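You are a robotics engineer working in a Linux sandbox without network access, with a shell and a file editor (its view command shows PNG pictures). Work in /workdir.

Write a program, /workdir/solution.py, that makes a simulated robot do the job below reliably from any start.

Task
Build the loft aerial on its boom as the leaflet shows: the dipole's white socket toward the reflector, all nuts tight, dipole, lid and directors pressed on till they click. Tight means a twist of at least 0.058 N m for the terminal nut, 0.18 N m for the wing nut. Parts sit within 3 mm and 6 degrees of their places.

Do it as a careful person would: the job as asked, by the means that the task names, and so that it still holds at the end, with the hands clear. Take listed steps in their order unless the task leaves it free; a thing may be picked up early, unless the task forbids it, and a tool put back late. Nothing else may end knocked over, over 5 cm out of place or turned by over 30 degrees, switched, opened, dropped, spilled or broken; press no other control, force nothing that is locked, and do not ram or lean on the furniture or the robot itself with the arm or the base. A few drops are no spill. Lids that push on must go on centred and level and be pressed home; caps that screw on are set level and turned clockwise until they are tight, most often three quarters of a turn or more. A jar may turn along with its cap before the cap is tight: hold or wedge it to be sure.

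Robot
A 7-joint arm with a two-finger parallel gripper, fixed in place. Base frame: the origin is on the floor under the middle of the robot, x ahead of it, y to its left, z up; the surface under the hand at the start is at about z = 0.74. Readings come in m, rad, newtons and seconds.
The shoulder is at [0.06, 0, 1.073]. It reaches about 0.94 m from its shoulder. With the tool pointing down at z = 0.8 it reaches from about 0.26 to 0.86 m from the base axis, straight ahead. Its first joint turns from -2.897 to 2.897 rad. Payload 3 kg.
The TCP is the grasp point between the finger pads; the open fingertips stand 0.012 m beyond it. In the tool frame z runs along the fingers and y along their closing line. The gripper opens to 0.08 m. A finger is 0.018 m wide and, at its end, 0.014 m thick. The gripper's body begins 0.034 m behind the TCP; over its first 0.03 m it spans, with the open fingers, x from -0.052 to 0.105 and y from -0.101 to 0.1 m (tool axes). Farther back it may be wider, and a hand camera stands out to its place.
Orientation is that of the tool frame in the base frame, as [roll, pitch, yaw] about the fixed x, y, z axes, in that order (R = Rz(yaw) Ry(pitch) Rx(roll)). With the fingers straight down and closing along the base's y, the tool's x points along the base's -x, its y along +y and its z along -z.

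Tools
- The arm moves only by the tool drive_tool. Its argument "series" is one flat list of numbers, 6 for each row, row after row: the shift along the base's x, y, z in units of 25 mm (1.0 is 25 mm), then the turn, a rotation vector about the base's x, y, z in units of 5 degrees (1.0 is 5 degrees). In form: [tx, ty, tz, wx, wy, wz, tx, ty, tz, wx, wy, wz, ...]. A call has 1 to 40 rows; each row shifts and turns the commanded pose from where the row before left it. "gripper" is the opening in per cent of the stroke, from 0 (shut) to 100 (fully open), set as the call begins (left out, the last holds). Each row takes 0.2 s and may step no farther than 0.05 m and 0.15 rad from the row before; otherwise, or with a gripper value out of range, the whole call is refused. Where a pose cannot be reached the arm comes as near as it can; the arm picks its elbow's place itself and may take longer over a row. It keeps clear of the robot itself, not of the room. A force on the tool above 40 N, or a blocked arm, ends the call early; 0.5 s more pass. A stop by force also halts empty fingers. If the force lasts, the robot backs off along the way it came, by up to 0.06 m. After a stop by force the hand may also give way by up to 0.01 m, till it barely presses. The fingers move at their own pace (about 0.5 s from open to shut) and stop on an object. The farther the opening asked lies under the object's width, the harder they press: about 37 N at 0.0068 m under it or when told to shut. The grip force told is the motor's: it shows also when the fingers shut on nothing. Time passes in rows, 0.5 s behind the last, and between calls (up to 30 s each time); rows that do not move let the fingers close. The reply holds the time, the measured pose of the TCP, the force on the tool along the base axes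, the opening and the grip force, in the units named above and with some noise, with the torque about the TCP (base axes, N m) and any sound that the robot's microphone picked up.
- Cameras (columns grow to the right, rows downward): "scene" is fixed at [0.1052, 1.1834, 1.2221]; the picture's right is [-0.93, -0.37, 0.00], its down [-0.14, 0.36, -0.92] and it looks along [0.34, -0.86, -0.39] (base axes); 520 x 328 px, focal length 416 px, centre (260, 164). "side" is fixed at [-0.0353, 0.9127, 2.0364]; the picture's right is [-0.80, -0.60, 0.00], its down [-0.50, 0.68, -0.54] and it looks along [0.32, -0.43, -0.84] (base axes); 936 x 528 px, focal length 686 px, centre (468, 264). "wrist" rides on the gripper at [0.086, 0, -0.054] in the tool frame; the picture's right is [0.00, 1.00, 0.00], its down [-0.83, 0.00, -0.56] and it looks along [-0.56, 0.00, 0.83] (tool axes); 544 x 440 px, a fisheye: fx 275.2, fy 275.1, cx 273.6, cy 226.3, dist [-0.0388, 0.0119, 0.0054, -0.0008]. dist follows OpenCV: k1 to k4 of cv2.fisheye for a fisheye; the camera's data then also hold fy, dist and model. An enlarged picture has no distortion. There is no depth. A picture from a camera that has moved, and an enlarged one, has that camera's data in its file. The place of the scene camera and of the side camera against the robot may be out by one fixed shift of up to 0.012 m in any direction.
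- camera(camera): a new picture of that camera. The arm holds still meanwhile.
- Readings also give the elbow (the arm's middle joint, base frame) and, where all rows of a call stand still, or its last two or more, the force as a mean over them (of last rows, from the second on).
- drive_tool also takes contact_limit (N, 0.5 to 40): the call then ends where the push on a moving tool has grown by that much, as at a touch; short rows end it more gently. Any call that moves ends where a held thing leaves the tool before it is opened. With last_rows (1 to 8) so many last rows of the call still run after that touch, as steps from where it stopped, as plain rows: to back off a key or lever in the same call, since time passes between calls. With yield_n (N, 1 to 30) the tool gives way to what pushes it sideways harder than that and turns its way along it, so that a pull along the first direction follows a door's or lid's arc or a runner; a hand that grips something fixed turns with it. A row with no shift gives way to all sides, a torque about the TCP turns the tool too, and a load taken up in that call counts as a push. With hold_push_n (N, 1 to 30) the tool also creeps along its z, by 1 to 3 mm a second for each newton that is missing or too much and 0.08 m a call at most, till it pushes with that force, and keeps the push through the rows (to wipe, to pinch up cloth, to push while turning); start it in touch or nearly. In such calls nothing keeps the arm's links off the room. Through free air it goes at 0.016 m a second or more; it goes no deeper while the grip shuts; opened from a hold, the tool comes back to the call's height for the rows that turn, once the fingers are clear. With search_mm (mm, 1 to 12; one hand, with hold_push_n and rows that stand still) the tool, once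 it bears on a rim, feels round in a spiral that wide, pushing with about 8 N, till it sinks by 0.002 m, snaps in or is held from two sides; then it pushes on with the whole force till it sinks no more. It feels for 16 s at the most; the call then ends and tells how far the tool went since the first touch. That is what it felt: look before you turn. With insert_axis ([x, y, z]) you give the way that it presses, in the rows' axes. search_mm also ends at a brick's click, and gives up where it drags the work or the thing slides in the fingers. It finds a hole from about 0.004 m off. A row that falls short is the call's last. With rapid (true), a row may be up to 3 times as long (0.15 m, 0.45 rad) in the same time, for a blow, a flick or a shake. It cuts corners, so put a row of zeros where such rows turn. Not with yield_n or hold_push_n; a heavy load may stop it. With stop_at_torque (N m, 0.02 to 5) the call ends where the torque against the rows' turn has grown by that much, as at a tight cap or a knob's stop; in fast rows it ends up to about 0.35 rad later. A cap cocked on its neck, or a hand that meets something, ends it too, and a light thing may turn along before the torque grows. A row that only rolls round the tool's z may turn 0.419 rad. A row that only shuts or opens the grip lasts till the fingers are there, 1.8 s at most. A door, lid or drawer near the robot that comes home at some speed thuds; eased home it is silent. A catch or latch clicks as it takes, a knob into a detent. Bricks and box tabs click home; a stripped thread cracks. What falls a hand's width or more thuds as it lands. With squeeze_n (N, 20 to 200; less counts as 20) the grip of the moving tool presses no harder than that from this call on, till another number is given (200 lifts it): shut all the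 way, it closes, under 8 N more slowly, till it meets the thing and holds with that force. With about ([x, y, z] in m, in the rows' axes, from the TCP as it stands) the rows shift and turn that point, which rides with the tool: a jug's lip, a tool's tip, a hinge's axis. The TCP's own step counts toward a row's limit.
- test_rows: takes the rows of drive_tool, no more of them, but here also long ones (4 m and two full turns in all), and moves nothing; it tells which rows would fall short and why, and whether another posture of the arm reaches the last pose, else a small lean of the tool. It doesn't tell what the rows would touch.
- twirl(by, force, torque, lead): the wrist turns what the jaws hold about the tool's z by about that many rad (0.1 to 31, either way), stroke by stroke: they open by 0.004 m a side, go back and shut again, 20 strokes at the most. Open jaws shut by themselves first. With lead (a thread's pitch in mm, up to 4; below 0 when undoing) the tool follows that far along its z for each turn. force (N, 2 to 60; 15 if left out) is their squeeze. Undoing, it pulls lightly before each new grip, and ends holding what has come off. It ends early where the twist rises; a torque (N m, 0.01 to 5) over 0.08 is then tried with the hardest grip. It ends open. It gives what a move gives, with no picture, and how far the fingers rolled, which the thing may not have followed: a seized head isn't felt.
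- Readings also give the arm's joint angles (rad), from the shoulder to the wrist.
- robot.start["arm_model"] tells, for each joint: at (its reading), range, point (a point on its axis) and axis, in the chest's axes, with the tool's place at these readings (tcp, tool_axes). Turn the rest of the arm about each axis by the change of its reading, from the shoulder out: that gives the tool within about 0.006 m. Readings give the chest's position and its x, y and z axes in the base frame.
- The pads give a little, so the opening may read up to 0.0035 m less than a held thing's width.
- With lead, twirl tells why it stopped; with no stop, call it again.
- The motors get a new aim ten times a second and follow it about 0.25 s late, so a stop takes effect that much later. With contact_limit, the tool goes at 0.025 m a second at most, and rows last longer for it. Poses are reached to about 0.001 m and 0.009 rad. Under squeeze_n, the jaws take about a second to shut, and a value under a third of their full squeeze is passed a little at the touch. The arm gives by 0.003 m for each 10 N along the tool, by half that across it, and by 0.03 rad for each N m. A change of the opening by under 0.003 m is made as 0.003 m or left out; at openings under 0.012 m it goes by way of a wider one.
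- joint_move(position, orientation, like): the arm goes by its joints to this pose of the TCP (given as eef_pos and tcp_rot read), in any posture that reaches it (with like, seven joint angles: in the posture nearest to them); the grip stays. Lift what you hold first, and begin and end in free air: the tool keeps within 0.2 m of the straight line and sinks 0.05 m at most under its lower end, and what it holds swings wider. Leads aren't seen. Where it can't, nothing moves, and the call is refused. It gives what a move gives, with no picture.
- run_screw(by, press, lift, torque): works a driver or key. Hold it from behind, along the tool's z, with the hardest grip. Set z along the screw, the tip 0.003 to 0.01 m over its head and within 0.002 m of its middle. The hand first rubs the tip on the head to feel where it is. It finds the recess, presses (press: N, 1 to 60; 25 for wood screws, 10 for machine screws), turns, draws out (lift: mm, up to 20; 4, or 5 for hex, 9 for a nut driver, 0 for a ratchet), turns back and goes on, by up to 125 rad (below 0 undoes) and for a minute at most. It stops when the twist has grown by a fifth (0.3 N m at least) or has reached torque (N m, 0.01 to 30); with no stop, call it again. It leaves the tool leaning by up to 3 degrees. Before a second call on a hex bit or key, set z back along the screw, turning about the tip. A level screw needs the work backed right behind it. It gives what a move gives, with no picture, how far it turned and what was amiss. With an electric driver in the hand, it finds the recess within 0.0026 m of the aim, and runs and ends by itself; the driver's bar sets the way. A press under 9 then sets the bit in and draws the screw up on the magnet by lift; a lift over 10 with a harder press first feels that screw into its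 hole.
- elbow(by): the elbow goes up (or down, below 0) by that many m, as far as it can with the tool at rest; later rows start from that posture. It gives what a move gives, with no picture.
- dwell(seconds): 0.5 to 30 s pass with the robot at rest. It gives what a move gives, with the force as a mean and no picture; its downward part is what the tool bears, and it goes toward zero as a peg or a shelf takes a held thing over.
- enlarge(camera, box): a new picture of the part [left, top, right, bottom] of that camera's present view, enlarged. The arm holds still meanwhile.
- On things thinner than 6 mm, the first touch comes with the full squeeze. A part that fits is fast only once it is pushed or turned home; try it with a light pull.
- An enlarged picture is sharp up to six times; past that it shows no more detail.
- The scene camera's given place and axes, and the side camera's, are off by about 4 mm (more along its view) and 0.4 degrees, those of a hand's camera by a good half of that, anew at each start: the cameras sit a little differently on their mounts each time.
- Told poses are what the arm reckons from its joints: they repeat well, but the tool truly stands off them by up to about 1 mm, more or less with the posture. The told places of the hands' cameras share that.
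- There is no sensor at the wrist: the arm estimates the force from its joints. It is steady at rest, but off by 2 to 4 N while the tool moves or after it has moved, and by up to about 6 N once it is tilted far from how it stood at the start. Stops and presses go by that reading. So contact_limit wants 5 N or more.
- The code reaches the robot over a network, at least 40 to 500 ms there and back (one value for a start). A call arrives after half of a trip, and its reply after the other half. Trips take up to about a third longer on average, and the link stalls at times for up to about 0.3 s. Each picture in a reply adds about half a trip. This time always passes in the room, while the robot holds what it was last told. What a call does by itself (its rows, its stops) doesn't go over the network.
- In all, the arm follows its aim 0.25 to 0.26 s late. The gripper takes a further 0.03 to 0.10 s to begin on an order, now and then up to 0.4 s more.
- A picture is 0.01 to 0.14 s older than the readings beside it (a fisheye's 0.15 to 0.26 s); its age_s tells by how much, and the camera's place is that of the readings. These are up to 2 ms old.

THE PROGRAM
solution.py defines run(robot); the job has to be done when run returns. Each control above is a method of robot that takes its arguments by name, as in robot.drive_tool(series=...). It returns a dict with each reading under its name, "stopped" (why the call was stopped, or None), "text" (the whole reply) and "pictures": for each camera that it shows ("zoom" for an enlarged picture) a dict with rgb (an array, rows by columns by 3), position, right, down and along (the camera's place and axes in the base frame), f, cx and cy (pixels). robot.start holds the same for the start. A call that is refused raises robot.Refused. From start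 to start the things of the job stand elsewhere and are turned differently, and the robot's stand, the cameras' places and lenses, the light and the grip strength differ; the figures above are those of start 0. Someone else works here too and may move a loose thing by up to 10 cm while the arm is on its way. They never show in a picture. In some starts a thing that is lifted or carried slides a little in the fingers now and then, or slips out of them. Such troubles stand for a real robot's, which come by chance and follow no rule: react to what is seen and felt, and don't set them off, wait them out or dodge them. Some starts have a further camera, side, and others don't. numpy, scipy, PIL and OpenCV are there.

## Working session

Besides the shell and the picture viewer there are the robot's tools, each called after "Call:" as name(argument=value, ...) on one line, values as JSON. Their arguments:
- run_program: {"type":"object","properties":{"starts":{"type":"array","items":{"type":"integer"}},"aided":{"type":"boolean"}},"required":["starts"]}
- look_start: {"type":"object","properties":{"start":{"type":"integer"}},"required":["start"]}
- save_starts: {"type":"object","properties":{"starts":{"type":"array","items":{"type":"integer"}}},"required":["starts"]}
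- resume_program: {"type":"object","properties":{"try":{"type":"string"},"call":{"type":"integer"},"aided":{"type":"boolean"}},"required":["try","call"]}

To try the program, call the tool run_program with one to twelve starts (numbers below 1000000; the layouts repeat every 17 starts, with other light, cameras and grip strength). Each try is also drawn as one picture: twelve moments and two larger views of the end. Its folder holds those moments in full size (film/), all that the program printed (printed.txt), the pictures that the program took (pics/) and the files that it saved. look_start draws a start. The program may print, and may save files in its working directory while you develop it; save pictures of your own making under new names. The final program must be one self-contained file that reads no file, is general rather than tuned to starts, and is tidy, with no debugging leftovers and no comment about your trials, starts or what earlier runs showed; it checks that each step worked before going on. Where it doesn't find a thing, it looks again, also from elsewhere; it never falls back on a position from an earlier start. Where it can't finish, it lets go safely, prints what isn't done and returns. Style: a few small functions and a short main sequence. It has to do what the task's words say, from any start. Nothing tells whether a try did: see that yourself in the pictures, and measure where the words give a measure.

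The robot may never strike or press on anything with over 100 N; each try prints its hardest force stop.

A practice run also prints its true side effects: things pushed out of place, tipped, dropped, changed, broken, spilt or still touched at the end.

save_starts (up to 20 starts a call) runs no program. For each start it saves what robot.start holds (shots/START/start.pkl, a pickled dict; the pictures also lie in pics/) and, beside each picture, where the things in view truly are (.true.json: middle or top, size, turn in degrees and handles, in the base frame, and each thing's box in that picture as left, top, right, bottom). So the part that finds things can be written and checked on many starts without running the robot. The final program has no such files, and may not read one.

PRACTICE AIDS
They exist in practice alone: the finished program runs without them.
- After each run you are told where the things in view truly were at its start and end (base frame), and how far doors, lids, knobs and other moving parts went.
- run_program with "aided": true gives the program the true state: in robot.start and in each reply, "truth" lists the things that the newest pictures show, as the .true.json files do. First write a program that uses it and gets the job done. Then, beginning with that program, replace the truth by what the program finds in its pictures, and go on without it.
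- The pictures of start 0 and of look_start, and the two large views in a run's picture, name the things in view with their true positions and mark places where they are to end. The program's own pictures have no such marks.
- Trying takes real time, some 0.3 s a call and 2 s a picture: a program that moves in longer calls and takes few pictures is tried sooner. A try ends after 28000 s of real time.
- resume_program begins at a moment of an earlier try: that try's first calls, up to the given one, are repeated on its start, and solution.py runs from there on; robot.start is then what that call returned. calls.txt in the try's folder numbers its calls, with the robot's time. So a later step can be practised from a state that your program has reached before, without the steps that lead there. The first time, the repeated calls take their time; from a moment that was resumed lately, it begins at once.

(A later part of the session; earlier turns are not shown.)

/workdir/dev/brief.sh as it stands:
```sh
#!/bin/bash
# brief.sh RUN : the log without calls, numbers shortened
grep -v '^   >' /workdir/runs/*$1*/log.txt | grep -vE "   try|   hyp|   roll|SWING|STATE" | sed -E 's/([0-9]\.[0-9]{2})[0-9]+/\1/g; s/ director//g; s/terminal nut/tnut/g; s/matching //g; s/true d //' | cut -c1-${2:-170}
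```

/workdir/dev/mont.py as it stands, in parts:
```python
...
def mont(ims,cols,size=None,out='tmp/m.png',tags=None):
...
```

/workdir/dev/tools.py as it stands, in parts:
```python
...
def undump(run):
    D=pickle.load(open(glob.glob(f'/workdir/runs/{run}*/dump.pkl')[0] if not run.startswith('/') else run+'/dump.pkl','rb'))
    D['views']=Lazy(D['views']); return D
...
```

```bash
cd /workdir && bash dev/brief.sh 049_start280 200 | sed -n 25,90p; cat dev/mont.py
```

```text
==== STEP 0 reflector t 90.8
LEFT wing nut -0.03 -0.09
locate 15 dipole as dipole True q 0.87 sight 0.99 edges 0.77 moved 1.20 up 1.0 [[-1.1, 0.1, 0.5] tilt 0 yaw 141.0 vs 141.7]
locate 16 board as board True q 0.93 sight 0.99 edges 1.0 moved 1.31 up 1.0 [[-0.5, 0.1, 0.3] tilt 0 yaw 74.0 vs 74.3]
PREP board hold 1 twist 0.0 margin 0.00 lean 16.0 16.0 to [0.53, 0.10] tilt [0.0, 0.0]
standoff 17 1.0 [-0.96, -0.40, 0.0] 0.17 [[-1.5, -0.3, 0.3] tilt 0 yaw 74.0 vs 74.5]
gripped 9.2 10.0 [0.17, -0.01, 0.37]
down [0.28, -0.10, 0.57]
locate 18 board as board True q 0.91 sight 0.99 edges 1.0 moved 0.57 up 1.0 [[-0.1, 0.5, 0.3] tilt 0 yaw 114.0 vs 114.0]
locate 19 tnut as tnut True q 0.92 sight 0.99 edges 0.86 moved 1.32 up 0.0 [[-0.5, 0.4, 0.6] tilt 90 yaw -14.0 vs -14.4]
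PREP tnut hold 6 twist 0.0 margin 0.00 lean 30.0 -48.0 to [0.67, 0.04] tilt [90.0, 0.0]
standoff 20 0.98 [0.11, 0.88, 0.0] 0.29 [[-0.4, 1.2, 0.6] tilt 90 yaw -14.0 vs -14.1]
gripped 13.0 14.0 [-0.44, -0.67, -0.63]
down [-0.17, 0.99, -0.29]
locate 21 tnut as tnut True q 0.91 sight 0.99 edges 0.94 moved 1.77 up 1.0 [[-0.3, 2.3, 0.6] tilt 0 yaw -14.0 vs -0.1]
locate 22 tnut as tnut True q 0.96 sight 0.99 edges 0.86 moved 3.56 up 0.0 [[0.8, 0.9, 0.6] tilt 90 yaw 113.0 vs 113.1]
PREP tnut hold 7 twist 0.0 margin 0.00 lean -18.0 -18.0 to [0.74, -0.03] tilt [90.0, 90.0]
standoff 23 0.0 [-0.00, -0.00, 0.0] 0.00 [[23.8, -61.1, 0.6] tilt 90 yaw 118.0 vs 113.1]
TROUBLE the tnut is not where it was
found tnut 0.81 0.93 0.7 [[-0.2, 0.8, 0.6] tilt 90 yaw 118.0 vs 117.1]
survey 24 missing []
locate 25 tnut as tnut True q 0.94 sight 0.99 edges 0.97 moved 0.63 up 0.0 [[0.4, 1.2, 0.6] tilt 90 yaw 118.0 vs 118.6]
PREP tnut hold rough twist 14.86 margin 0.00 lean -40.0 -40.0 to [0.73, -0.02] tilt [90.0, 90.0]
   by joints [0.56, 0.41, 0.11, 2.07, -0.05, 0.83, 0.01] [-0.58, 1.09, 0.97, 2.29, -2.60, 0.53, -1.51]
gripped 13.0 17.70 [-0.10, -0.21, -0.25]
   by joints [-0.64, 0.97, 1.03, 2.37, -2.56, 0.50, -1.49] [0.27, 1.05, -0.04, 1.23, -0.30, 1.47, -0.42]
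TROUBLE there is no clear way for the hand
   by joints [-0.68, 0.85, 1.11, 2.41, -2.45, 0.44, -1.49] [-0.58, 1.09, 0.97, 2.29, -2.60, 0.53, -1.51]
down [-0.40, 0.08, -0.45]
   by joints [-0.67, 0.84, 1.10, 2.41, -2.46, 0.43, -1.48] [0.69, 0.07, -0.00, 2.13, -0.06, 1.09, -0.31]
found tnut 0.73 0.99 0.72 [[-1.0, 2.5, 0.6] tilt 90 yaw 136.0 vs -19.6]
survey 27 missing []
locate 28 tnut as tnut True q 0.93 sight 0.99 edges 0.96 moved 1.93 up 0.0 [[0.5, 1.3, 0.6] tilt 90 yaw 136.0 vs 136.0]
PREP tnut hold rough twist 14.03 margin 0.00 lean -40.0 -40.0 to [0.62, 0.10] tilt [90.0, 90.0]
   by joints [0.68, 0.40, 0.00, 2.08, -0.00, 0.82, -0.01] [-0.72, 1.27, 0.99, 2.25, -2.47, 0.40, -2.06]
standoff 29 0.75 [-1.53, -2.09, 0.0] 0.15 [[-1.0, -0.8, 0.6] tilt 90 yaw 136.0 vs 135.8]
gripped 13.2 17.28 [0.09, -0.09, -0.35]
   by joints [-0.81, 1.14, 1.04, 2.37, -2.45, 0.35, -2.02] [0.63, 0.94, -0.15, 1.52, -0.78, 0.86, -0.97]
down [-0.28, 0.66, 0.64]
locate 30 tnut as tnut True q 0.93 sight 0.99 edges 0.94 moved 3.01 up 0.0 [[-0.7, 2.5, 0.6] tilt 90 yaw 31.0 vs 30.9]
locate 31 lid as lid True q 0.97 sight 0.99 edges 1.0 moved 0.70 up 1.0 [[-1.6, 0.6, 0.5] tilt 0 yaw 43.0 vs 42.8]
PREP lid hold 1 twist 0.0 margin 0.00 lean 0.0 0.0 to [0.31, 0.12] tilt [0.0, 0.0]
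standoff 32 0.98 [0.43, -0.25, 0.0] 0.00 [[-1.2, 0.3, 0.5] tilt 0 yaw 43.0 vs 42.8]
gripped 69.6 69.6 [0.09, 0.10, 0.17]
down [0.65, -0.02, 0.37]
locate 33 lid as lid True q 0.95 sight 0.99 edges 1.0 moved 0.37 up 1.0 [[-0.9, 0.5, 0.5] tilt 0 yaw 3.0 vs 2.9]
locate 34 yellow as yellow True q 0.82 sight 0.99 edges 0.89 moved 0.49 up 0.0 [[-1.1, 0.5, 0.4] tilt 90 yaw 9.0 vs 8.3]
PREP yellow hold 2 twist 0.0 margin 0.00 lean -40.0 -40.0 to [0.57, -0.01] tilt [90.0, 90.0]
standoff 35 0.82 [-0.65, -0.56, 0.0] 0.13 [[-1.8, -0.1, 0.4] tilt 90 yaw 9.0 vs 8.5]
gripped 23.7 23.8 [-0.14, 0.28, 0.02]
down [0.34, 0.27, 0.72]
locate 36 yellow as yellow True q 0.73 sight 0.99 edges 0.88 moved 1.35 up 0.0 [[0.3, 1.7, 0.4] tilt 90 yaw 168.0 vs 168.2]
locate 37 reflector as reflector True q 0.89 sight 0.99 edges 0.71 moved 2.53 up 1.0 [[-2.2, -0.7, 0.5] tilt 0 yaw 154.0 vs 154.0]
PREP reflector hold 0 twist 0.0 margin 0.00 lean 16.0 16.0 to [0.05, 0.09] tilt [0.0, 0.0]
standoff 38 0.82 [0.17, 0.52, 0.0] 0.06 [[-2.0, -0.1, 0.5] tilt 0 yaw 154.0 vs 153.9]
gripped 2.0 2.0 [-0.17, 0.28, -0.87]
down [0.20, 0.16, 0.22]
locate 39 reflector as reflector True q 0.90 sight 0.99 edges 0.74 moved 0.97 up 1.0 [[-1.5, -0.1, 0.5] tilt 0 yaw -146.0 vs -145.7]
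MOUNT reflector hold 0 margin 0.00 q7 -2.46
standoff 40 0.93 [0.54, 0.82, 0.0] 0.05 [[-1.0, 0.8, 0.5] tilt 0 yaw -146.0 vs -145.7]
gripped 2.0 2.0 [0.18, 0.28, 0.42]
in hand 41 reflector 0.80 [-0.33, -0.20, -1.06] [-0.40, 0.32, -0.20] [[-1.8, -0.6, 1.2] tilt 0 yaw -45.0 vs -44.5] 
seat 0.89 [-0.78, 0.90, -0.38]
   where [-0.76, -0.04, 41.05]
   where [-0.48, -0.32, 41.05]
   where [-1.67, 0.56, 1.03]
import sys,pickle,cv2,numpy as np
def mont(ims,cols,size=None,out='tmp/m.png',tags=None):
    size=size or 544
    res=[]
    for i,im in enumerate(ims):
        h,w=im.shape[:2]; k=size/max(h,w)
        im=cv2.resize(im,(int(w*k),int(h*k)),interpolation=cv2.INTER_AREA)
        c=np.zeros((size,size,3),np.uint8); c[:im.shape[0],:im.shape[1]]=im
        if tags: cv2.putText(c,str(tags[i]),(4,16),0,0.5,(255,255,0),1)
        res.append(c)
    while len(res)%cols: res.append(res[0]*0)
    cv2.imwrite('/workdir/'+out,np.vstack([np.hstack(res[j:j+cols]) for j in range(0,len(res),cols)])[...,::-1])
if __name__=='__main__':
    S=pickle.load(open(sys.argv[1]+'/shots.pkl','rb'))
    idx=eval(sys.argv[2]) if len(sys.argv)>2 else range(len(S))
    cols=int(sys.argv[3]) if len(sys.argv)>3 else 3
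    size=int(sys.argv[4]) if len(sys.argv)>4 else 544
    mont([S[i]['pic']['rgb'] for i in idx],cols,size,tags=[f"{i} {S[i]['tag']}" for i in idx])
```

```bash
cd /workdir && bash dev/brief.sh 049_start280 200 | sed -n 90,125p; cat > tmp/v.py <<'E'
exec(open('/workdir/dev/tools.py').read())
D=undump('049_start280'); V=D['views']
idx=[42,43,44,45,46,47]
mont([V[i].rgb for i in idx],3,450,tags=idx)
E
python tmp/v.py
```

```text
   where [-1.67, 0.56, 1.03]
   where [-1.67, 0.56, 1.03]
   where [-1.63, 0.57, 1.08]
seated 42 reflector 0.84 [-0.81, 0.32, 1.23] [-0.08, -0.48, 0.13] [[-0.5, -0.2, 0.5] tilt 0 yaw -45.0 vs -44.9]
==== STEP 1 wing nut t 588.4
locate 43 wing nut as yellow False q 0.04 sight 0.00 edges 0.0 moved 62.67 up 1.0 [[-441.1, 419.8, 4.8] tilt 90 yaw 168.0 vs 42.5]
survey 44 missing ['wing nut']
survey 45 missing ['wing nut']
found wing nut 0.85 0.71 0.96 [[-2.2, -0.4, 0.4] tilt 90 yaw -84.0 vs -84.6]
survey 46 missing []
locate 47 wing nut as yellow False q 0.0 sight 0.0 edges 0.0 moved 62.81 up 1.0 [[-442.6, 421.0, 4.8] tilt 90 yaw 168.0 vs 135.0]
ROUND 51 wing nut  [[-2.2, -0.4, 0.4] tilt 90 yaw -84.0 vs -84.6]
survey 52 missing ['wing nut']
survey 53 missing ['wing nut']
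found wing nut 0.78 0.80 0.93 [[-1.4, -1.4, 0.4] tilt 90 yaw -84.0 vs -78.2]
survey 54 missing []
locate 55 wing nut as yellow False q 1.09 sight 0.00 edges 0.0 moved 48.71 up 1.0 [[-467.1, 418.2, 4.8] tilt 90 yaw 168.0 vs 117.5]
ROUND 59 wing nut  [[-1.4, -1.4, 0.4] tilt 90 yaw -84.0 vs -78.2]
survey 60 missing ['wing nut']
survey 61 missing ['wing nut']
found wing nut 0.82 0.74 0.96 [[-1.7, -0.6, 0.4] tilt 90 yaw -84.0 vs -88.8]
survey 62 missing []
locate 63 wing nut as yellow False q 0.84 sight 0.15 edges 0.0 moved 26.65 up 1.0 [[-389.0, 497.8, 4.8] tilt 90 yaw 54.0 vs 152.5]
   space wing nut 0.65 -16 -2.6 8.0 seen 0.28 [[2.5, -8.3, 6.6] tilt 90 yaw -84.0 vs -82.7]
   space wing nut 0.57 -18 -2.1 8.4 seen 0.24 [[3.0, -6.2, 5.8] tilt 90 yaw -84.0 vs 25.2]
   space wing nut 0.59 -17 -2.0 8.5 seen 0.28 [[2.6, -2.8, 4.5] tilt 90 yaw -84.0 vs 110.6]
   space wing nut 0.59 -18 -3.2 20.0 seen 0.32 [[-2.6, -2.9, 0.6] tilt 90 yaw -84.0 vs -84.7]
   space wing nut 0.7 -15 -0.1 12.8 seen 0.28 [[0.2, -0.9, 4.6] tilt 90 yaw -84.0 vs 92.7]
   space wing nut 0.58 -19 0.5 12.6 seen 0.31 [[4.9, -0.3, 5.2] tilt 90 yaw -84.0 vs 123.8]
   space wing nut 0.69 -15 -1.8 7.6 seen 0.23 [[1.5, -8.7, 7.7] tilt 90 yaw -84.0 vs 29.3]
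   space wing nut 0.57 -18 2.0 8.9 seen 0.25 [[5.3, 0.9, 6.1] tilt 90 yaw -84.0 vs -47.9]
   space wing nut 0.74 -14 -0.8 11.7 seen 0.31 [[-1.9, 8.4, 3.9] tilt 90 yaw -84.0 vs 133.3]
   space wing nut 0.55 -19 -2.0 10.8 seen 0.29 [[-0.1, -1.8, 2.5] tilt 90 yaw -84.0 vs -98.4]
   space wing nut 0.9 -9 -0.6 19.6 seen 0.27 [[-2.3, -1.4, -0.5] tilt 90 yaw -84.0 vs 90.6]
   space wing nut 0.9 -9 1.2 18.4 seen 0.24 [[-1.2, -0.9, 1.5] tilt 90 yaw -84.0 vs 97.2]
   space wing nut 0.78 -12 -0.0 19.5 seen 0.27 [[-2.4, -0.7, 0.1] tilt 90 yaw -84.0 vs 93.5]
```

View /workdir/tmp/m.png

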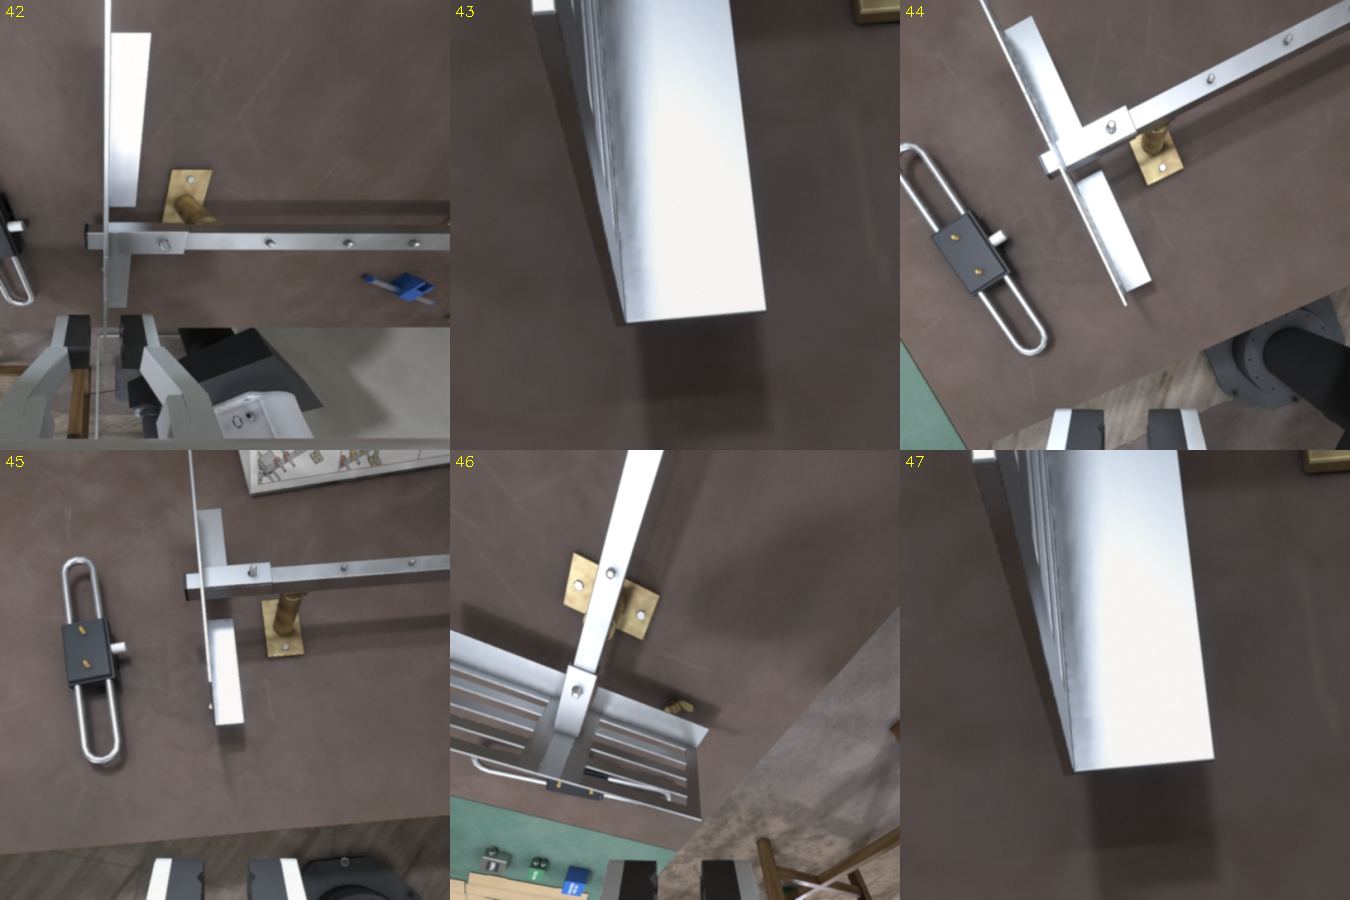

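```bash
cd /workdir && cat src/a_geom.py | sed -n 1,161p
```

```text
"""Builds the loft aerial on its boom, in the order of the leaflet.

Every part has a small solid model. Parts are found by their colours in pictures of the hand's
camera and measured by fitting the model's edges, on the table and again between the fingers.
Grasps are chosen by testing a model of hand and arm against the models of all that was found.
"""
import contextlib
import functools
import itertools
import re

import cv2
import numpy as np
from scipy.ndimage import gaussian_filter
from scipy.spatial import ConvexHull, cKDTree
from scipy.spatial.transform import Rotation

MM = 0.001
X, Y, Z = np.eye(3)


# ---------------------------------------------------------------- poses (4 x 4 matrices)

def shift(x=0.0, y=0.0, z=0.0):
    T = np.eye(4)
    T[:3, 3] = x, y, z
    return T


def turn(axis, degrees):
    T = np.eye(4)
    T[:3, :3] = Rotation.from_rotvec(np.radians(degrees) * np.asarray(axis, float)).as_matrix()
    return T


def nudge(step):
    """The pose given by a shift and a rotation vector."""
    T = shift(*step[:3])
    T[:3, :3] = Rotation.from_rotvec(step[3:6]).as_matrix()
    return T


def inv(T):
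    out = np.eye(4)
    out[:3, :3] = T[:3, :3].T
    out[:3, 3] = -T[:3, :3].T @ T[:3, 3]
    return out


def apply(T, points):
    return np.asarray(points, float) @ T[:3, :3].T + T[:3, 3]


def rotvec(T):
    return Rotation.from_matrix(T[:3, :3]).as_rotvec()


def gap(A, B):
    """Distance (m) and angle (degrees) between two poses."""
    return np.linalg.norm(A[:3, 3] - B[:3, 3]), np.degrees(np.linalg.norm(rotvec(inv(A) @ B)))


def heading(v):
    return np.degrees(np.arctan2(v[1], v[0]))


def wrap(degrees):
    return (degrees + 180) % 360 - 180


def raised(T, z):
    return shift(z=max(0.0, z - T[2, 3])) @ T


def pointing_down(point, yaw, lean=0.0):
    """A tool pose. At yaw 0 the camera is on the -x side; a positive lean lowers the camera."""
    return shift(*point) @ turn(Z, yaw) @ turn(Y, 180 - lean)


# ---------------------------------------------------------------- solid models

def box(x, y, z):
    return np.array(list(itertools.product(x, y, z)), float)


def rod(a, b, radius, sides=32):
    a, b = np.array(a, float), np.array(b, float)
    u = np.cross(b - a, X if abs((b - a)[0]) < 0.9 * np.linalg.norm(b - a) else Z)
    v = np.cross(b - a, u)
    angles = np.linspace(0, 2 * np.pi, sides, endpoint=False)[:, None]
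    ring = np.cos(angles) * u / np.linalg.norm(u) + np.sin(angles) * v / np.linalg.norm(v)
    return np.vstack([a + radius * ring, b + radius * ring])


def post(x, y, z, radius):
    return rod((x, y, z[0]), (x, y, z[1]), radius)


def plate(outline, y):
    """A flat solid with this outline in x and z."""
    return np.array([(x, side, z) for x, z in outline for side in y], float)


class Shape:
    """A union of convex solids, each given as (colour, corner points in mm)."""

    def __init__(self, solids, spacing=1.0):
        self.colours = np.array([colour for colour, _ in solids])
        self.solids = [points * MM for _, points in solids]
        self.corners = np.vstack(self.solids)
        self.low, self.high = self.corners.min(0), self.corners.max(0)
        hulls = [ConvexHull(points) for points in self.solids]
        planes = [np.unique(hull.equations.round(7), axis=0) for hull in hulls]
        self.planes = np.vstack(planes)
        self.first_plane = np.cumsum([0] + [len(p) for p in planes[:-1]])
        edges = [edge_points(hull, spacing * MM) for hull in hulls]
        self.points, self.tangents, self.face_a, self.face_b = np.vstack(edges).transpose(1, 0, 2)
        self.edge_colours = np.repeat(self.colours, [len(e) for e in edges])
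        self.sharp = (self.face_a * self.face_b).sum(1) < 0.85
        grain = max(4, 4 * spacing) * MM
        surface = np.vstack([self.corners, self.points] + [face_points(hull, 0.7 * grain) for hull in hulls])
        self.cloud = surface[np.unique((surface / grain).round(), axis=0, return_index=True)[1]]

    def clearance(self, points, most):
        """How far the nearest of the points stays outside, up to a most."""
        for axis in (2, 0, 1):
            points = points[(points[:, axis] > self.low[axis] - most) & (points[:, axis] < self.high[axis] + most)]
        heights = points @ self.planes[:, :3].T + self.planes[:, 3]
        return np.maximum.reduceat(heights, self.first_plane, axis=1).min(initial=most)

    def hides(self, points, eye, margin=-0.05 * MM):
        """For each point, whether the shape lies between it and the eye."""
        near = (points @ self.planes[:, :3].T + self.planes[:, 3] - margin).astype(np.float32)
        slope = (self.planes[:, :3] @ eye + self.planes[:, 3] - margin).astype(np.float32) - near
        crossing = -near / np.where(slope == 0, 1e-12, slope)
        enter = np.maximum.reduceat(np.where(slope < 0, crossing, 0), self.first_plane, axis=1)
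        leave = np.minimum.reduceat(np.where(slope >= 0, crossing, 1), self.first_plane, axis=1)
        return (np.maximum(enter, 0) < np.minimum(leave, 1)).any(1)


def edge_points(hull, spacing):
    """Points along a hull's edges, each with its tangent and the normals on both sides."""
    found, run = [], 0.0
    normals = hull.equations[:, :3]
    for i, neighbours in enumerate(hull.neighbors):
        for k, j in enumerate(neighbours):
            if j > i and normals[i] @ normals[j] < 0.99999:
                a, b = hull.points[np.delete(hull.simplices[i], k)]
                length = np.linalg.norm(b - a)
                run += length / spacing
                count, run = int(run), run % 1
                found += [(a + (b - a) * (n + 0.5) / count, (b - a) / length, normals[i], normals[j])
                          for n in range(count)]
    return np.array(found).reshape(-1, 4, 3)


def face_points(hull, spacing):
    triangles = hull.points[hull.simplices]
    areas = np.linalg.norm(np.cross(triangles[:, 1] - triangles[:, 0], triangles[:, 2] - triangles[:, 0]), axis=1)
    triangles = np.repeat(triangles, (areas / spacing ** 2).astype(int), axis=0)
    return np.einsum("ni,nij->nj", np.random.default_rng(0).dirichlet(np.ones(3), len(triangles)), triangles)
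```

```bash
cd /workdir && cat src/d_arm.py src/i_mount.py
```

```text
# ---------------------------------------------------------------- the arm

ELBOW_RANGE, LEAST_BEND, WRIST_FROM_SHOULDER = (0.52, 2.99), 0.75, 0.225


class Trouble(Exception):
    """Something did not go as planned."""


class NoWay(Trouble):
    """No move was found, and none was made."""


class Bump(Trouble):
    """The hand or its load has met something that was not thought to be there."""


class Kinematics:
    """Works on many postures at once; poses are in the base frame."""

    def __init__(self, start):
        model = start["arm_model"]
        chest = np.array(start["chest position"])
        self.at, self.axes = np.array(model["at"]), np.array(model["axis"])
        self.axes /= np.linalg.norm(self.axes, axis=1, keepdims=True)
        self.low, self.high = np.array(model["range"]).T
        self.low[3], self.high[3] = ELBOW_RANGE
        self.points = np.array(model["point"]) + chest
        self.tool = told_pose(start)
        self.cross = np.cross(np.eye(3), self.axes[:, None])

    def forward(self, q):
        """Tool poses, and each joint's axis and a point on it."""
        R, p, axes, points = np.tile(np.eye(3), (len(q), 1, 1)), np.zeros((len(q), 3)), [], []
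        for angle, axis, point, K in zip((q - self.at).T[:, :, None, None], self.axes, self.points, self.cross):
            axes.append(R @ axis)
            points.append(R @ point + p)
            R = R @ (np.eye(3) + np.sin(angle) * K + (1 - np.cos(angle)) * (K @ K))
            p = points[-1] - R @ point
        T = np.tile(np.eye(4), (len(q), 1, 1))
        T[:, :3, :3], T[:, :3, 3] = R, p
        return T @ self.tool, np.stack(axes, 1), np.stack(points, 1)

    def solve(self, goals, q, steps, ease=0.0):
        """Moves postures q toward the goals by least joint motion, as the arm itself does; with
        ease, also toward an upright elbow and the middle of the ranges. Tells which arrived."""
        q = np.array(q, float)
        for step in range(steps + 1):
            T, axes, points = self.forward(q)
            spin = Rotation.from_matrix(goals[:, :3, :3] @ T[:, :3, :3].transpose(0, 2, 1)).as_rotvec()
            error = np.hstack([goals[:, :3, 3] - T[:, :3, 3], 0.3 * spin])
            if step == steps:
                return q, np.linalg.norm(error, axis=1) < 1.5 * MM
            J = np.concatenate([np.cross(axes, T[:, None, :3, 3] - points), 0.3 * axes], 2)
            drift = -ease * (step < steps - 5) * self.strain_slope(q)
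            wanted = error - np.einsum("nji,nj->ni", J, drift)
            move = J @ np.linalg.solve(J.transpose(0, 2, 1) @ J + 1e-4 * np.eye(6), wanted[:, :, None])
            move = move[:, :, 0] + drift
            q += move / np.maximum(1, np.abs(move).max(1, keepdims=True) / 0.4)
            q = np.clip(q, self.low + 0.03, self.high - 0.03)

    def strain(self, q):
        """Grows toward the joints' limits, a stretched elbow and a straight wrist."""
        near_limit = np.maximum(0, 1 - np.minimum(q - self.low, self.high - q) / 0.4).sum(1)
        return 3 * near_limit + 3 * np.maximum(0, 1 - q[:, 3]) + 3 * np.maximum(0, 0.4 - q[:, 5])

    def strain_slope(self, q):
        spent = (2 * q - self.low - self.high) / (self.high - self.low)
        return 2 * spent ** 7 + q * (0, 0, 0.6, 0, 0.1, 0, 0)

    def postures(self, goals, wrist=0.0):
        """An easy posture for each goal, with the wrist rolled about so far, and whether it reaches
        it with room to draw back and to rise past the shoulder."""
        bearing = np.arctan2(goals[:, 1, 3], goals[:, 0, 3] - self.points[0, 0])
        q = np.outer(bearing, np.eye(7)[0]) + (0, 0.3, 0, 2.0, wrist, 0.9, 0)
        q[:, 6] = bearing - wrist - np.arctan2(-goals[:, 0, 1], goals[:, 1, 1])
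        middle = (self.low[6] + self.high[6]) / 2
        q[:, 6] = np.clip((q[:, 6] - middle + np.pi) % (2 * np.pi) - np.pi + middle, self.low[6], self.high[6])
        q, reached = self.solve(goals, q, 30, ease=0.3)
        wrists = self.forward(q)[2][:, 5] - self.points[0]
        reached &= np.hypot(wrists[:, 0], wrists[:, 1]) > WRIST_FROM_SHOULDER
        drawn_back, arrived = self.solve(goals @ shift(z=-0.025), q, 6)
        reached &= arrived & (drawn_back[:, 3] > LEAST_BEND)
        return q, reached & (self.solve(shift(z=0.1) @ goals, q, 10)[1] | (goals[:, 2, 3] > TABLE_Z + 0.15))

    def lifts(self, T, posture, heights):
        """The postures for a pose as it is raised to each of the heights, or as near as it gets. It
        is drawn in or out if it must be."""
        outward, least_bend = turn(Z, heading(T[:3, 3]))[:3, 0], min(LEAST_BEND, posture[3] - 0.01)
        for z in heights:
            goals = np.array([shift(*step * outward) @ raised(T, z) for step in (0, -0.02, 0.03, -0.05, 0.07, -0.1)])
            q, reached = self.solve(goals, [posture] * len(goals), 12)
            reached &= q[:, 3] > least_bend
            posture = q[reached.argmax()] if reached.any() else posture
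            yield posture


def told_pose(reading):
    T = shift(*reading["eef_pos"])
    T[:3, :3] = Rotation.from_euler("xyz", reading["tcp_rot"]).as_matrix()
    return T


def between(A, B, step=0.04, degrees=7.0):
    """Poses on the straight way from A (left out) to B."""
    distance, angle = gap(A, B)
    count = int(max(1, np.ceil(distance / step), np.ceil(angle / degrees)))
    way = np.r_[B[:3, 3] - A[:3, 3], rotvec(B @ inv(A))]
    return [shift(*(A[:3, 3] + k * way[:3])) @ nudge(np.r_[0, 0, 0, k * way[3:]]) @ shift(*-A[:3, 3]) @ A
            for k in np.arange(1, count + 1) / count]


class Arm:
    """The robot's calls in terms of poses."""

    def __init__(self, robot):
        self.robot, self.reading = robot, robot.start
        self.kinematics = Kinematics(robot.start)
        self.aim = self.tool
        self.lens = robot.start["pictures"]["wrist"]
        self.told_mount = inv(self.tool) @ camera_pose(self.lens)
        self.correction, self.table_colour, self.snaps = np.eye(4), None, 0

    tool = property(lambda self: told_pose(self.reading))
    joints = property(lambda self: np.array(self.reading["joint angles"]))
    opening = property(lambda self: self.reading["gripper_width"])
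    mount = property(lambda self: self.told_mount @ self.correction)

    def call(self, name, **arguments):
        try:
            self.reading = getattr(self.robot, name)(**arguments)
        except self.robot.Refused as refusal:
            raise Trouble(f"the robot refused a move ({refusal})") from refusal
        self.aim = self.tool
        self.snaps += bool(re.search(r"heard:.*(snap|click)", self.reading["text"]))
        return self.reading

    def drive(self, poses, rest=0, **options):
        """Runs rows through the poses, then rows that stand still. True if nothing stopped it."""
        poses = [self.aim] + list(poses)
        rows = [np.r_[(b - a)[:3, 3] / 0.025, np.degrees(rotvec(b @ inv(a))) / 5] for a, b in zip(poses, poses[1:])]
        rows += [np.zeros(6)] * rest
        for first in range(0, len(rows), 40):
            reading = self.call("drive_tool", series=np.ravel(rows[first:first + 40]).tolist(), **options)
            if reading["stopped"] or re.search("out of reach|leant on", reading["text"]):
                return False
        if gap(self.tool, poses[-1])[0] < 1.5 * MM:
            self.aim = poses[-1]
        return True

    def move(self, *goals, step=0.04, degrees=7.0, **options):
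        stops = (self.aim,) + goals
        return self.drive([T for a, b in zip(stops, stops[1:]) for T in between(a, b, step, degrees)], **options)

    def settle(self, goal, point=(0, 0, 0), within=0.35 * MM, **options):
        """Goes to a nearby pose and trims away, at a point of the tool, what the joints' coarse steps leave over."""
        free = self.move(goal, step=0.01, **options)
        for _ in range(3):
            error = apply(goal, point) - apply(self.tool, point)
            if not free or (np.linalg.norm(error[:2]) < within and abs(error[2]) < 2 * within):
                break
            free = self.move(shift(*0.7 * error) @ self.aim, **options)
        return free

    def grip(self, opening, **options):
        return self.drive([], rest=4, gripper=float(np.clip(opening / 0.08 * 100, 0, 100)), **options)

    def swing(self, goal, posture):
        """Goes by the joints, to the posture nearest to the one given."""
        self.call("joint_move", position=goal[:3, 3].tolist(), like=posture.tolist(),
                  orientation=Rotation.from_matrix(goal[:3, :3]).as_euler("xyz").tolist())

    def picture(self, box):
        at_rest = self.robot.dwell(seconds=0.5)  # The camera's pictures are late, and the arm has to be still in them.
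        zoom = self.robot.enlarge(camera="wrist", box=[int(v) for v in box])["pictures"]["zoom"]
        tool = camera_pose(zoom) @ inv(self.told_mount)
        tool[:3, 3] = at_rest["eef_pos"]
        return View(zoom, tool, tool @ self.mount, self.opening, self.table_colour)

    def look(self, points, margin=0.01):
        """An enlarged picture that takes in the points."""
        q = apply(inv(self.tool @ self.mount), np.atleast_2d(points))
        off_axis = np.hypot(q[:, 0], q[:, 1]) + 1e-9
        angle = np.arctan2(off_axis, q[:, 2])
        radius = self.lens["f"] * angle * np.polyval(np.r_[self.lens["dist"][::-1], 1], angle ** 2)
        pixels = q[:, :2] * (radius / off_axis)[:, None] + (self.lens["cx"], self.lens["cy"])
        low, high = pixels.min(0), pixels.max(0)
        half = np.maximum((high - low) / 2 + margin * self.lens["f"] / np.linalg.norm(q, axis=1).mean(), 40)
        size = np.array(self.lens["rgb"].shape[1::-1])
        middle = np.clip((low + high) / 2, 80, size - 80)
        return self.picture(np.r_[np.maximum(middle - half, 30), np.minimum(middle + half, size - 30)])


# ---------------------------------------------------------------- mounting

def seat_offset(view, bench, part):
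    """How far sideways the boom and what is on it appear from where they are reckoned to be."""
    fixed = [(BOOM, bench.boom)] + [(other.shape, other.pose) for other in bench.parts if other.mounted]
    front = view.hand() + [(part.shape, view.tool @ inv(part.grasp.tool))]

    def scene(values):
        things = [(shape, shift(*values) @ T) for shape, T in fixed]
        return [(view, *thing, front + [other for other in things if other is not thing]) for thing in things]

    values, _ = fit(scene, (1.0 * MM, 1.0 * MM, 0.8 * MM), (1.5, 0.8, 0.4, 0.2))
    log('seat', _, values @ view.tool[:3, :3] * 1000)
    return shift(*values[:2])


def line_up(arm, bench, part, seat, posture):
    """Carries the part to above its seat, measures both there and lines them up. Returns the seat's pose."""
    room = bench.room(part)
    clear = next((z for z in np.arange(0.01, 0.08, 0.002) if room.around(part.shape, shift(z=z) @ seat) > 0.006), 0.08)
    carry(arm, bench, part, shift(z=clear + 0.01) @ seat @ part.grasp.tool, posture)
    stretch = [seat[:3, 3] + 0.055 * s * bench.boom[:3, 0] for s in SIDES]
    body = np.clip(corners(part, arm.tool @ inv(part.grasp.tool)), seat[:3, 3] - 0.06, seat[:3, 3] + 0.09)
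    view = arm.look(np.vstack([stretch, body]), 0.004)
    held, share = in_hand(view, part, bench.things(part))
    distance, angle = gap(held, part.grasp.tool)
    if share < 0.45 or distance > 4.5 * MM or angle > 3:
        raise Trouble(f"the {part.kind.name} has shifted in the fingers")
    part.grasp.tool = held
    seat = seat_offset(view, bench, part) @ seat
    for z in sorted({clear - 0.003, min(clear - 0.003, 0.015)}, reverse=True):
        if not arm.settle(shift(z=z) @ seat @ held, inv(held)[:3, 3], contact_limit=8):
            break
    return seat


def height(arm, part, seat):
    log('   where', (inv(seat) @ arm.tool @ inv(part.grasp.tool))[:3, 3] * 1000)
    return (arm.tool @ inv(part.grasp.tool) - seat)[2, 3]


def feel_in(arm, push):
    arm.drive([], rest=5, hold_push_n=push, search_mm=3)


def lower_home(arm, part, seat):
    """Lets a part down over its studs."""
    for _ in range(5):
        arm.move(shift(z=-height(arm, part, seat) - 3 * MM) @ arm.aim, step=0.003, contact_limit=6)
        if height(arm, part, seat) < 5.5 * MM:
            return
        feel_in(arm, 10)
        if height(arm, part, seat) > 10 * MM:
            along_boom = (inv(seat) @ arm.tool @ inv(part.grasp.tool))[0, 3]
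            arm.move(shift(z=2 * MM) @ arm.aim, shift(*2 * MM * Z - along_boom * seat[:3, 0]) @ arm.aim,
                     contact_limit=6)
    raise Trouble(f"the {part.kind.name} does not go over its stud")


def press_on(arm, part, seat):
    """Presses a part on till it clicks or, with no click heard, withstands a light pull."""
    snaps = arm.snaps
    for push in (25, 30, 30):
        feel_in(arm, push)
        left = height(arm, part, seat)
        if left < 8 * MM and arm.snaps > snaps:
            return
        if left < 2.5 * MM and not arm.move(shift(z=0.008) @ arm.aim, step=0.001, contact_limit=8):
            return
    raise Trouble(f"the {part.kind.name} did not click")


def set_on_thread(arm, part, seat):
    feel_in(arm, 6)
    if not 2.5 * MM < height(arm, part, seat) < 9.6 * MM:
        raise Trouble(f"the {part.kind.name} missed its stud")


def rolled(T, degrees, step):
    return [T @ turn(Z, angle) for angle in np.linspace(0, degrees, int(abs(degrees) / step) + 2)[1:]]


def stroke(arm, end):
    """Rolls the hand on to an end pose. True if the nut stops it twice at the same place."""
    def left():
        return (heading(arm.aim[:3, 0]) - heading(end[:3, 0]) + 60) % 360 - 60

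    stopped_at = np.inf
    while not arm.drive(rolled(end @ turn(Z, -left()), left(), 5.5), stop_at_torque=0.45):
        log('   torque stop at', left())
        gained, stopped_at = stopped_at - left(), left()
        arm.drive(rolled(arm.aim, -12, 5))
        if gained < 12:
            return True
    return False


def start_thread(arm, part, seat):
    """Gives a nut about half a turn in the grip, and makes sure by a light pull that it has caught."""
    set_on_thread(arm, part, seat)
    axis, degrees = shift(*inv(part.grasp.tool)[:2, 3]), np.degrees(arm.kinematics.high[6] - 0.35 - arm.joints[6])
    arm.drive([T @ inv(axis) for T in rolled(arm.aim @ axis, min(200, degrees), 8)], hold_push_n=4)
    started = arm.aim
    arm.move(shift(z=0.008) @ started, step=0.001, contact_limit=9)
    if gap(arm.tool, started)[0] > 3 * MM:
        raise Trouble(f"the {part.kind.name} did not catch the thread")
    arm.move(started)


def screw_on_wing_nut(arm, part, seat):
    """Starts the nut, then turns it by its wings with half-open fingers, stroke by stroke."""
    start_thread(arm, part, seat)
    end = pointing_down(apply(seat, (0, 0, 0.019)), heading(-arm.tool[:3, 0]))
    arm.grip(0.02)
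    part.grasp, part.pose, back = None, seat, 180
    for count in range(24):
        above = shift(z=0.022) @ end
        left = (heading(arm.aim[:3, 0]) - heading(end[:3, 0]) + 60) % 360 - 60
        arm.drive(between(arm.aim, above @ turn(Z, -left), 0.012) + rolled(above @ turn(Z, -left), left - back, 22))
        if not arm.move(end @ turn(Z, -back), step=0.01, contact_limit=8):
            back = 40 + (back - 100) % 180
        elif stroke(arm, end):
            log('   tight after', count + 1)
            return
        else:
            back = 220
    raise Trouble("the wing nut did not come tight")


def screw_on_terminal_nut(arm, part, seat):
    """Twirls the nut down till the twist stops it twice at the same place or, with the fingers
    slipping at the end of its thread, three times running."""
    set_on_thread(arm, part, seat)
    part.grasp, part.pose, turned, stops = None, seat, 0.0, 0
    for _ in range(9):
        reading = arm.call("twirl", by=20, force=20, torque=0.08, lead=0.65 * (turned < 42))
        roll = abs(float(re.search(r"fingers rolled: (\S+)", reading["text"])[1]))
        turned, stops = turned + roll, (stops + 1) * ("twist" in (reading["stopped"] or ""))
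        if (stops and roll < 0.3) or (stops > 2 and turned > 42):
            arm.call("twirl", by=0.5, force=20, torque=0.11)
            return
    raise Trouble("the terminal nut did not come tight")


FASTENERS = {REFLECTOR: lower_home, BOARD: lower_home, WING_NUT: screw_on_wing_nut, TERMINAL_NUT: screw_on_terminal_nut}


def release(arm, bench, part):
    """Opens the fingers as far as there is room, if they are still shut, and lifts the hand."""
    if part.grasp:
        width, room = round(part.grasp.hold.width / MM), bench.room(part)
        openings = [w for w in (width + 12, width + 8) if w <= 80 and room.around(hand_shape(w), arm.tool) > 1.5 * MM]
        arm.grip((openings + [width + 4])[0] * MM)
    part.grasp, above = None, shift(z=0.045) @ arm.aim
    if not any(arm.move(above, step=0.01, contact_limit=12) for _ in range(3)):
        raise Trouble(f"the fingers are caught on the {part.kind.name}")


def seated(view, bench, part):
    """Whether the view shows the part on its seat."""
    kind, blockers = part.kind, view.hand() + bench.things(part)
    spread = (1.5 * MM,) * 3 + (0.02, 0.02, 1.0 if kind is WING_NUT else 0.02)
    values, share = fit(lambda at: [(view, part.shape, about_middle(kind, part.pose, at), blockers)],
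                        spread, (1.5, 0.8, 0.4, 0.3))
    log('seated', len(VIEWS) - 1, kind.name, share, values[:3] * 1000, np.degrees(values[3:]), check(kind, part.pose))
    return share > 0.5 and np.linalg.norm(values[:3]) < 3 * MM and np.linalg.norm(values[3:5]) < np.radians(4)


def inspect(arm, bench, part):
    """Makes sure of a mounted part from where the hand is, or else from other sides."""
    if not seated(arm.look(corners(part, part.pose)), bench, part):
        views = (look_at(arm, bench, part.middle, part.kind.radius + 0.01, 0.15 + part.kind.radius, side, part)
                 for side in ((0.4, -0.7, 1), (0.7, 0.3, 1), Z))
        if not any(seated(view, bench, part) for view in views):
            raise Trouble(f"the {part.kind.name} is not on its seat")


def mount(arm, bench, part, grasp, source, seat, posture):
    log('MOUNT', part.kind.name, 'hold', part.kind.holds.index(grasp.hold), 'margin', grasp.margin, 'q7', posture[6])
    take(arm, bench, part, grasp, source)
    seat = line_up(arm, bench, part, seat, posture)
    FASTENERS.get(part.kind, press_on)(arm, part, seat)
    release(arm, bench, part)
    part.pose, part.mounted = bench.seat(part), True
    if part.kind is WING_NUT:
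        part.pose = part.pose @ turn(Z, heading(arm.tool[:3, 0]) - heading(bench.boom[:3, 0]) + 30)
    inspect(arm, bench, part)
```

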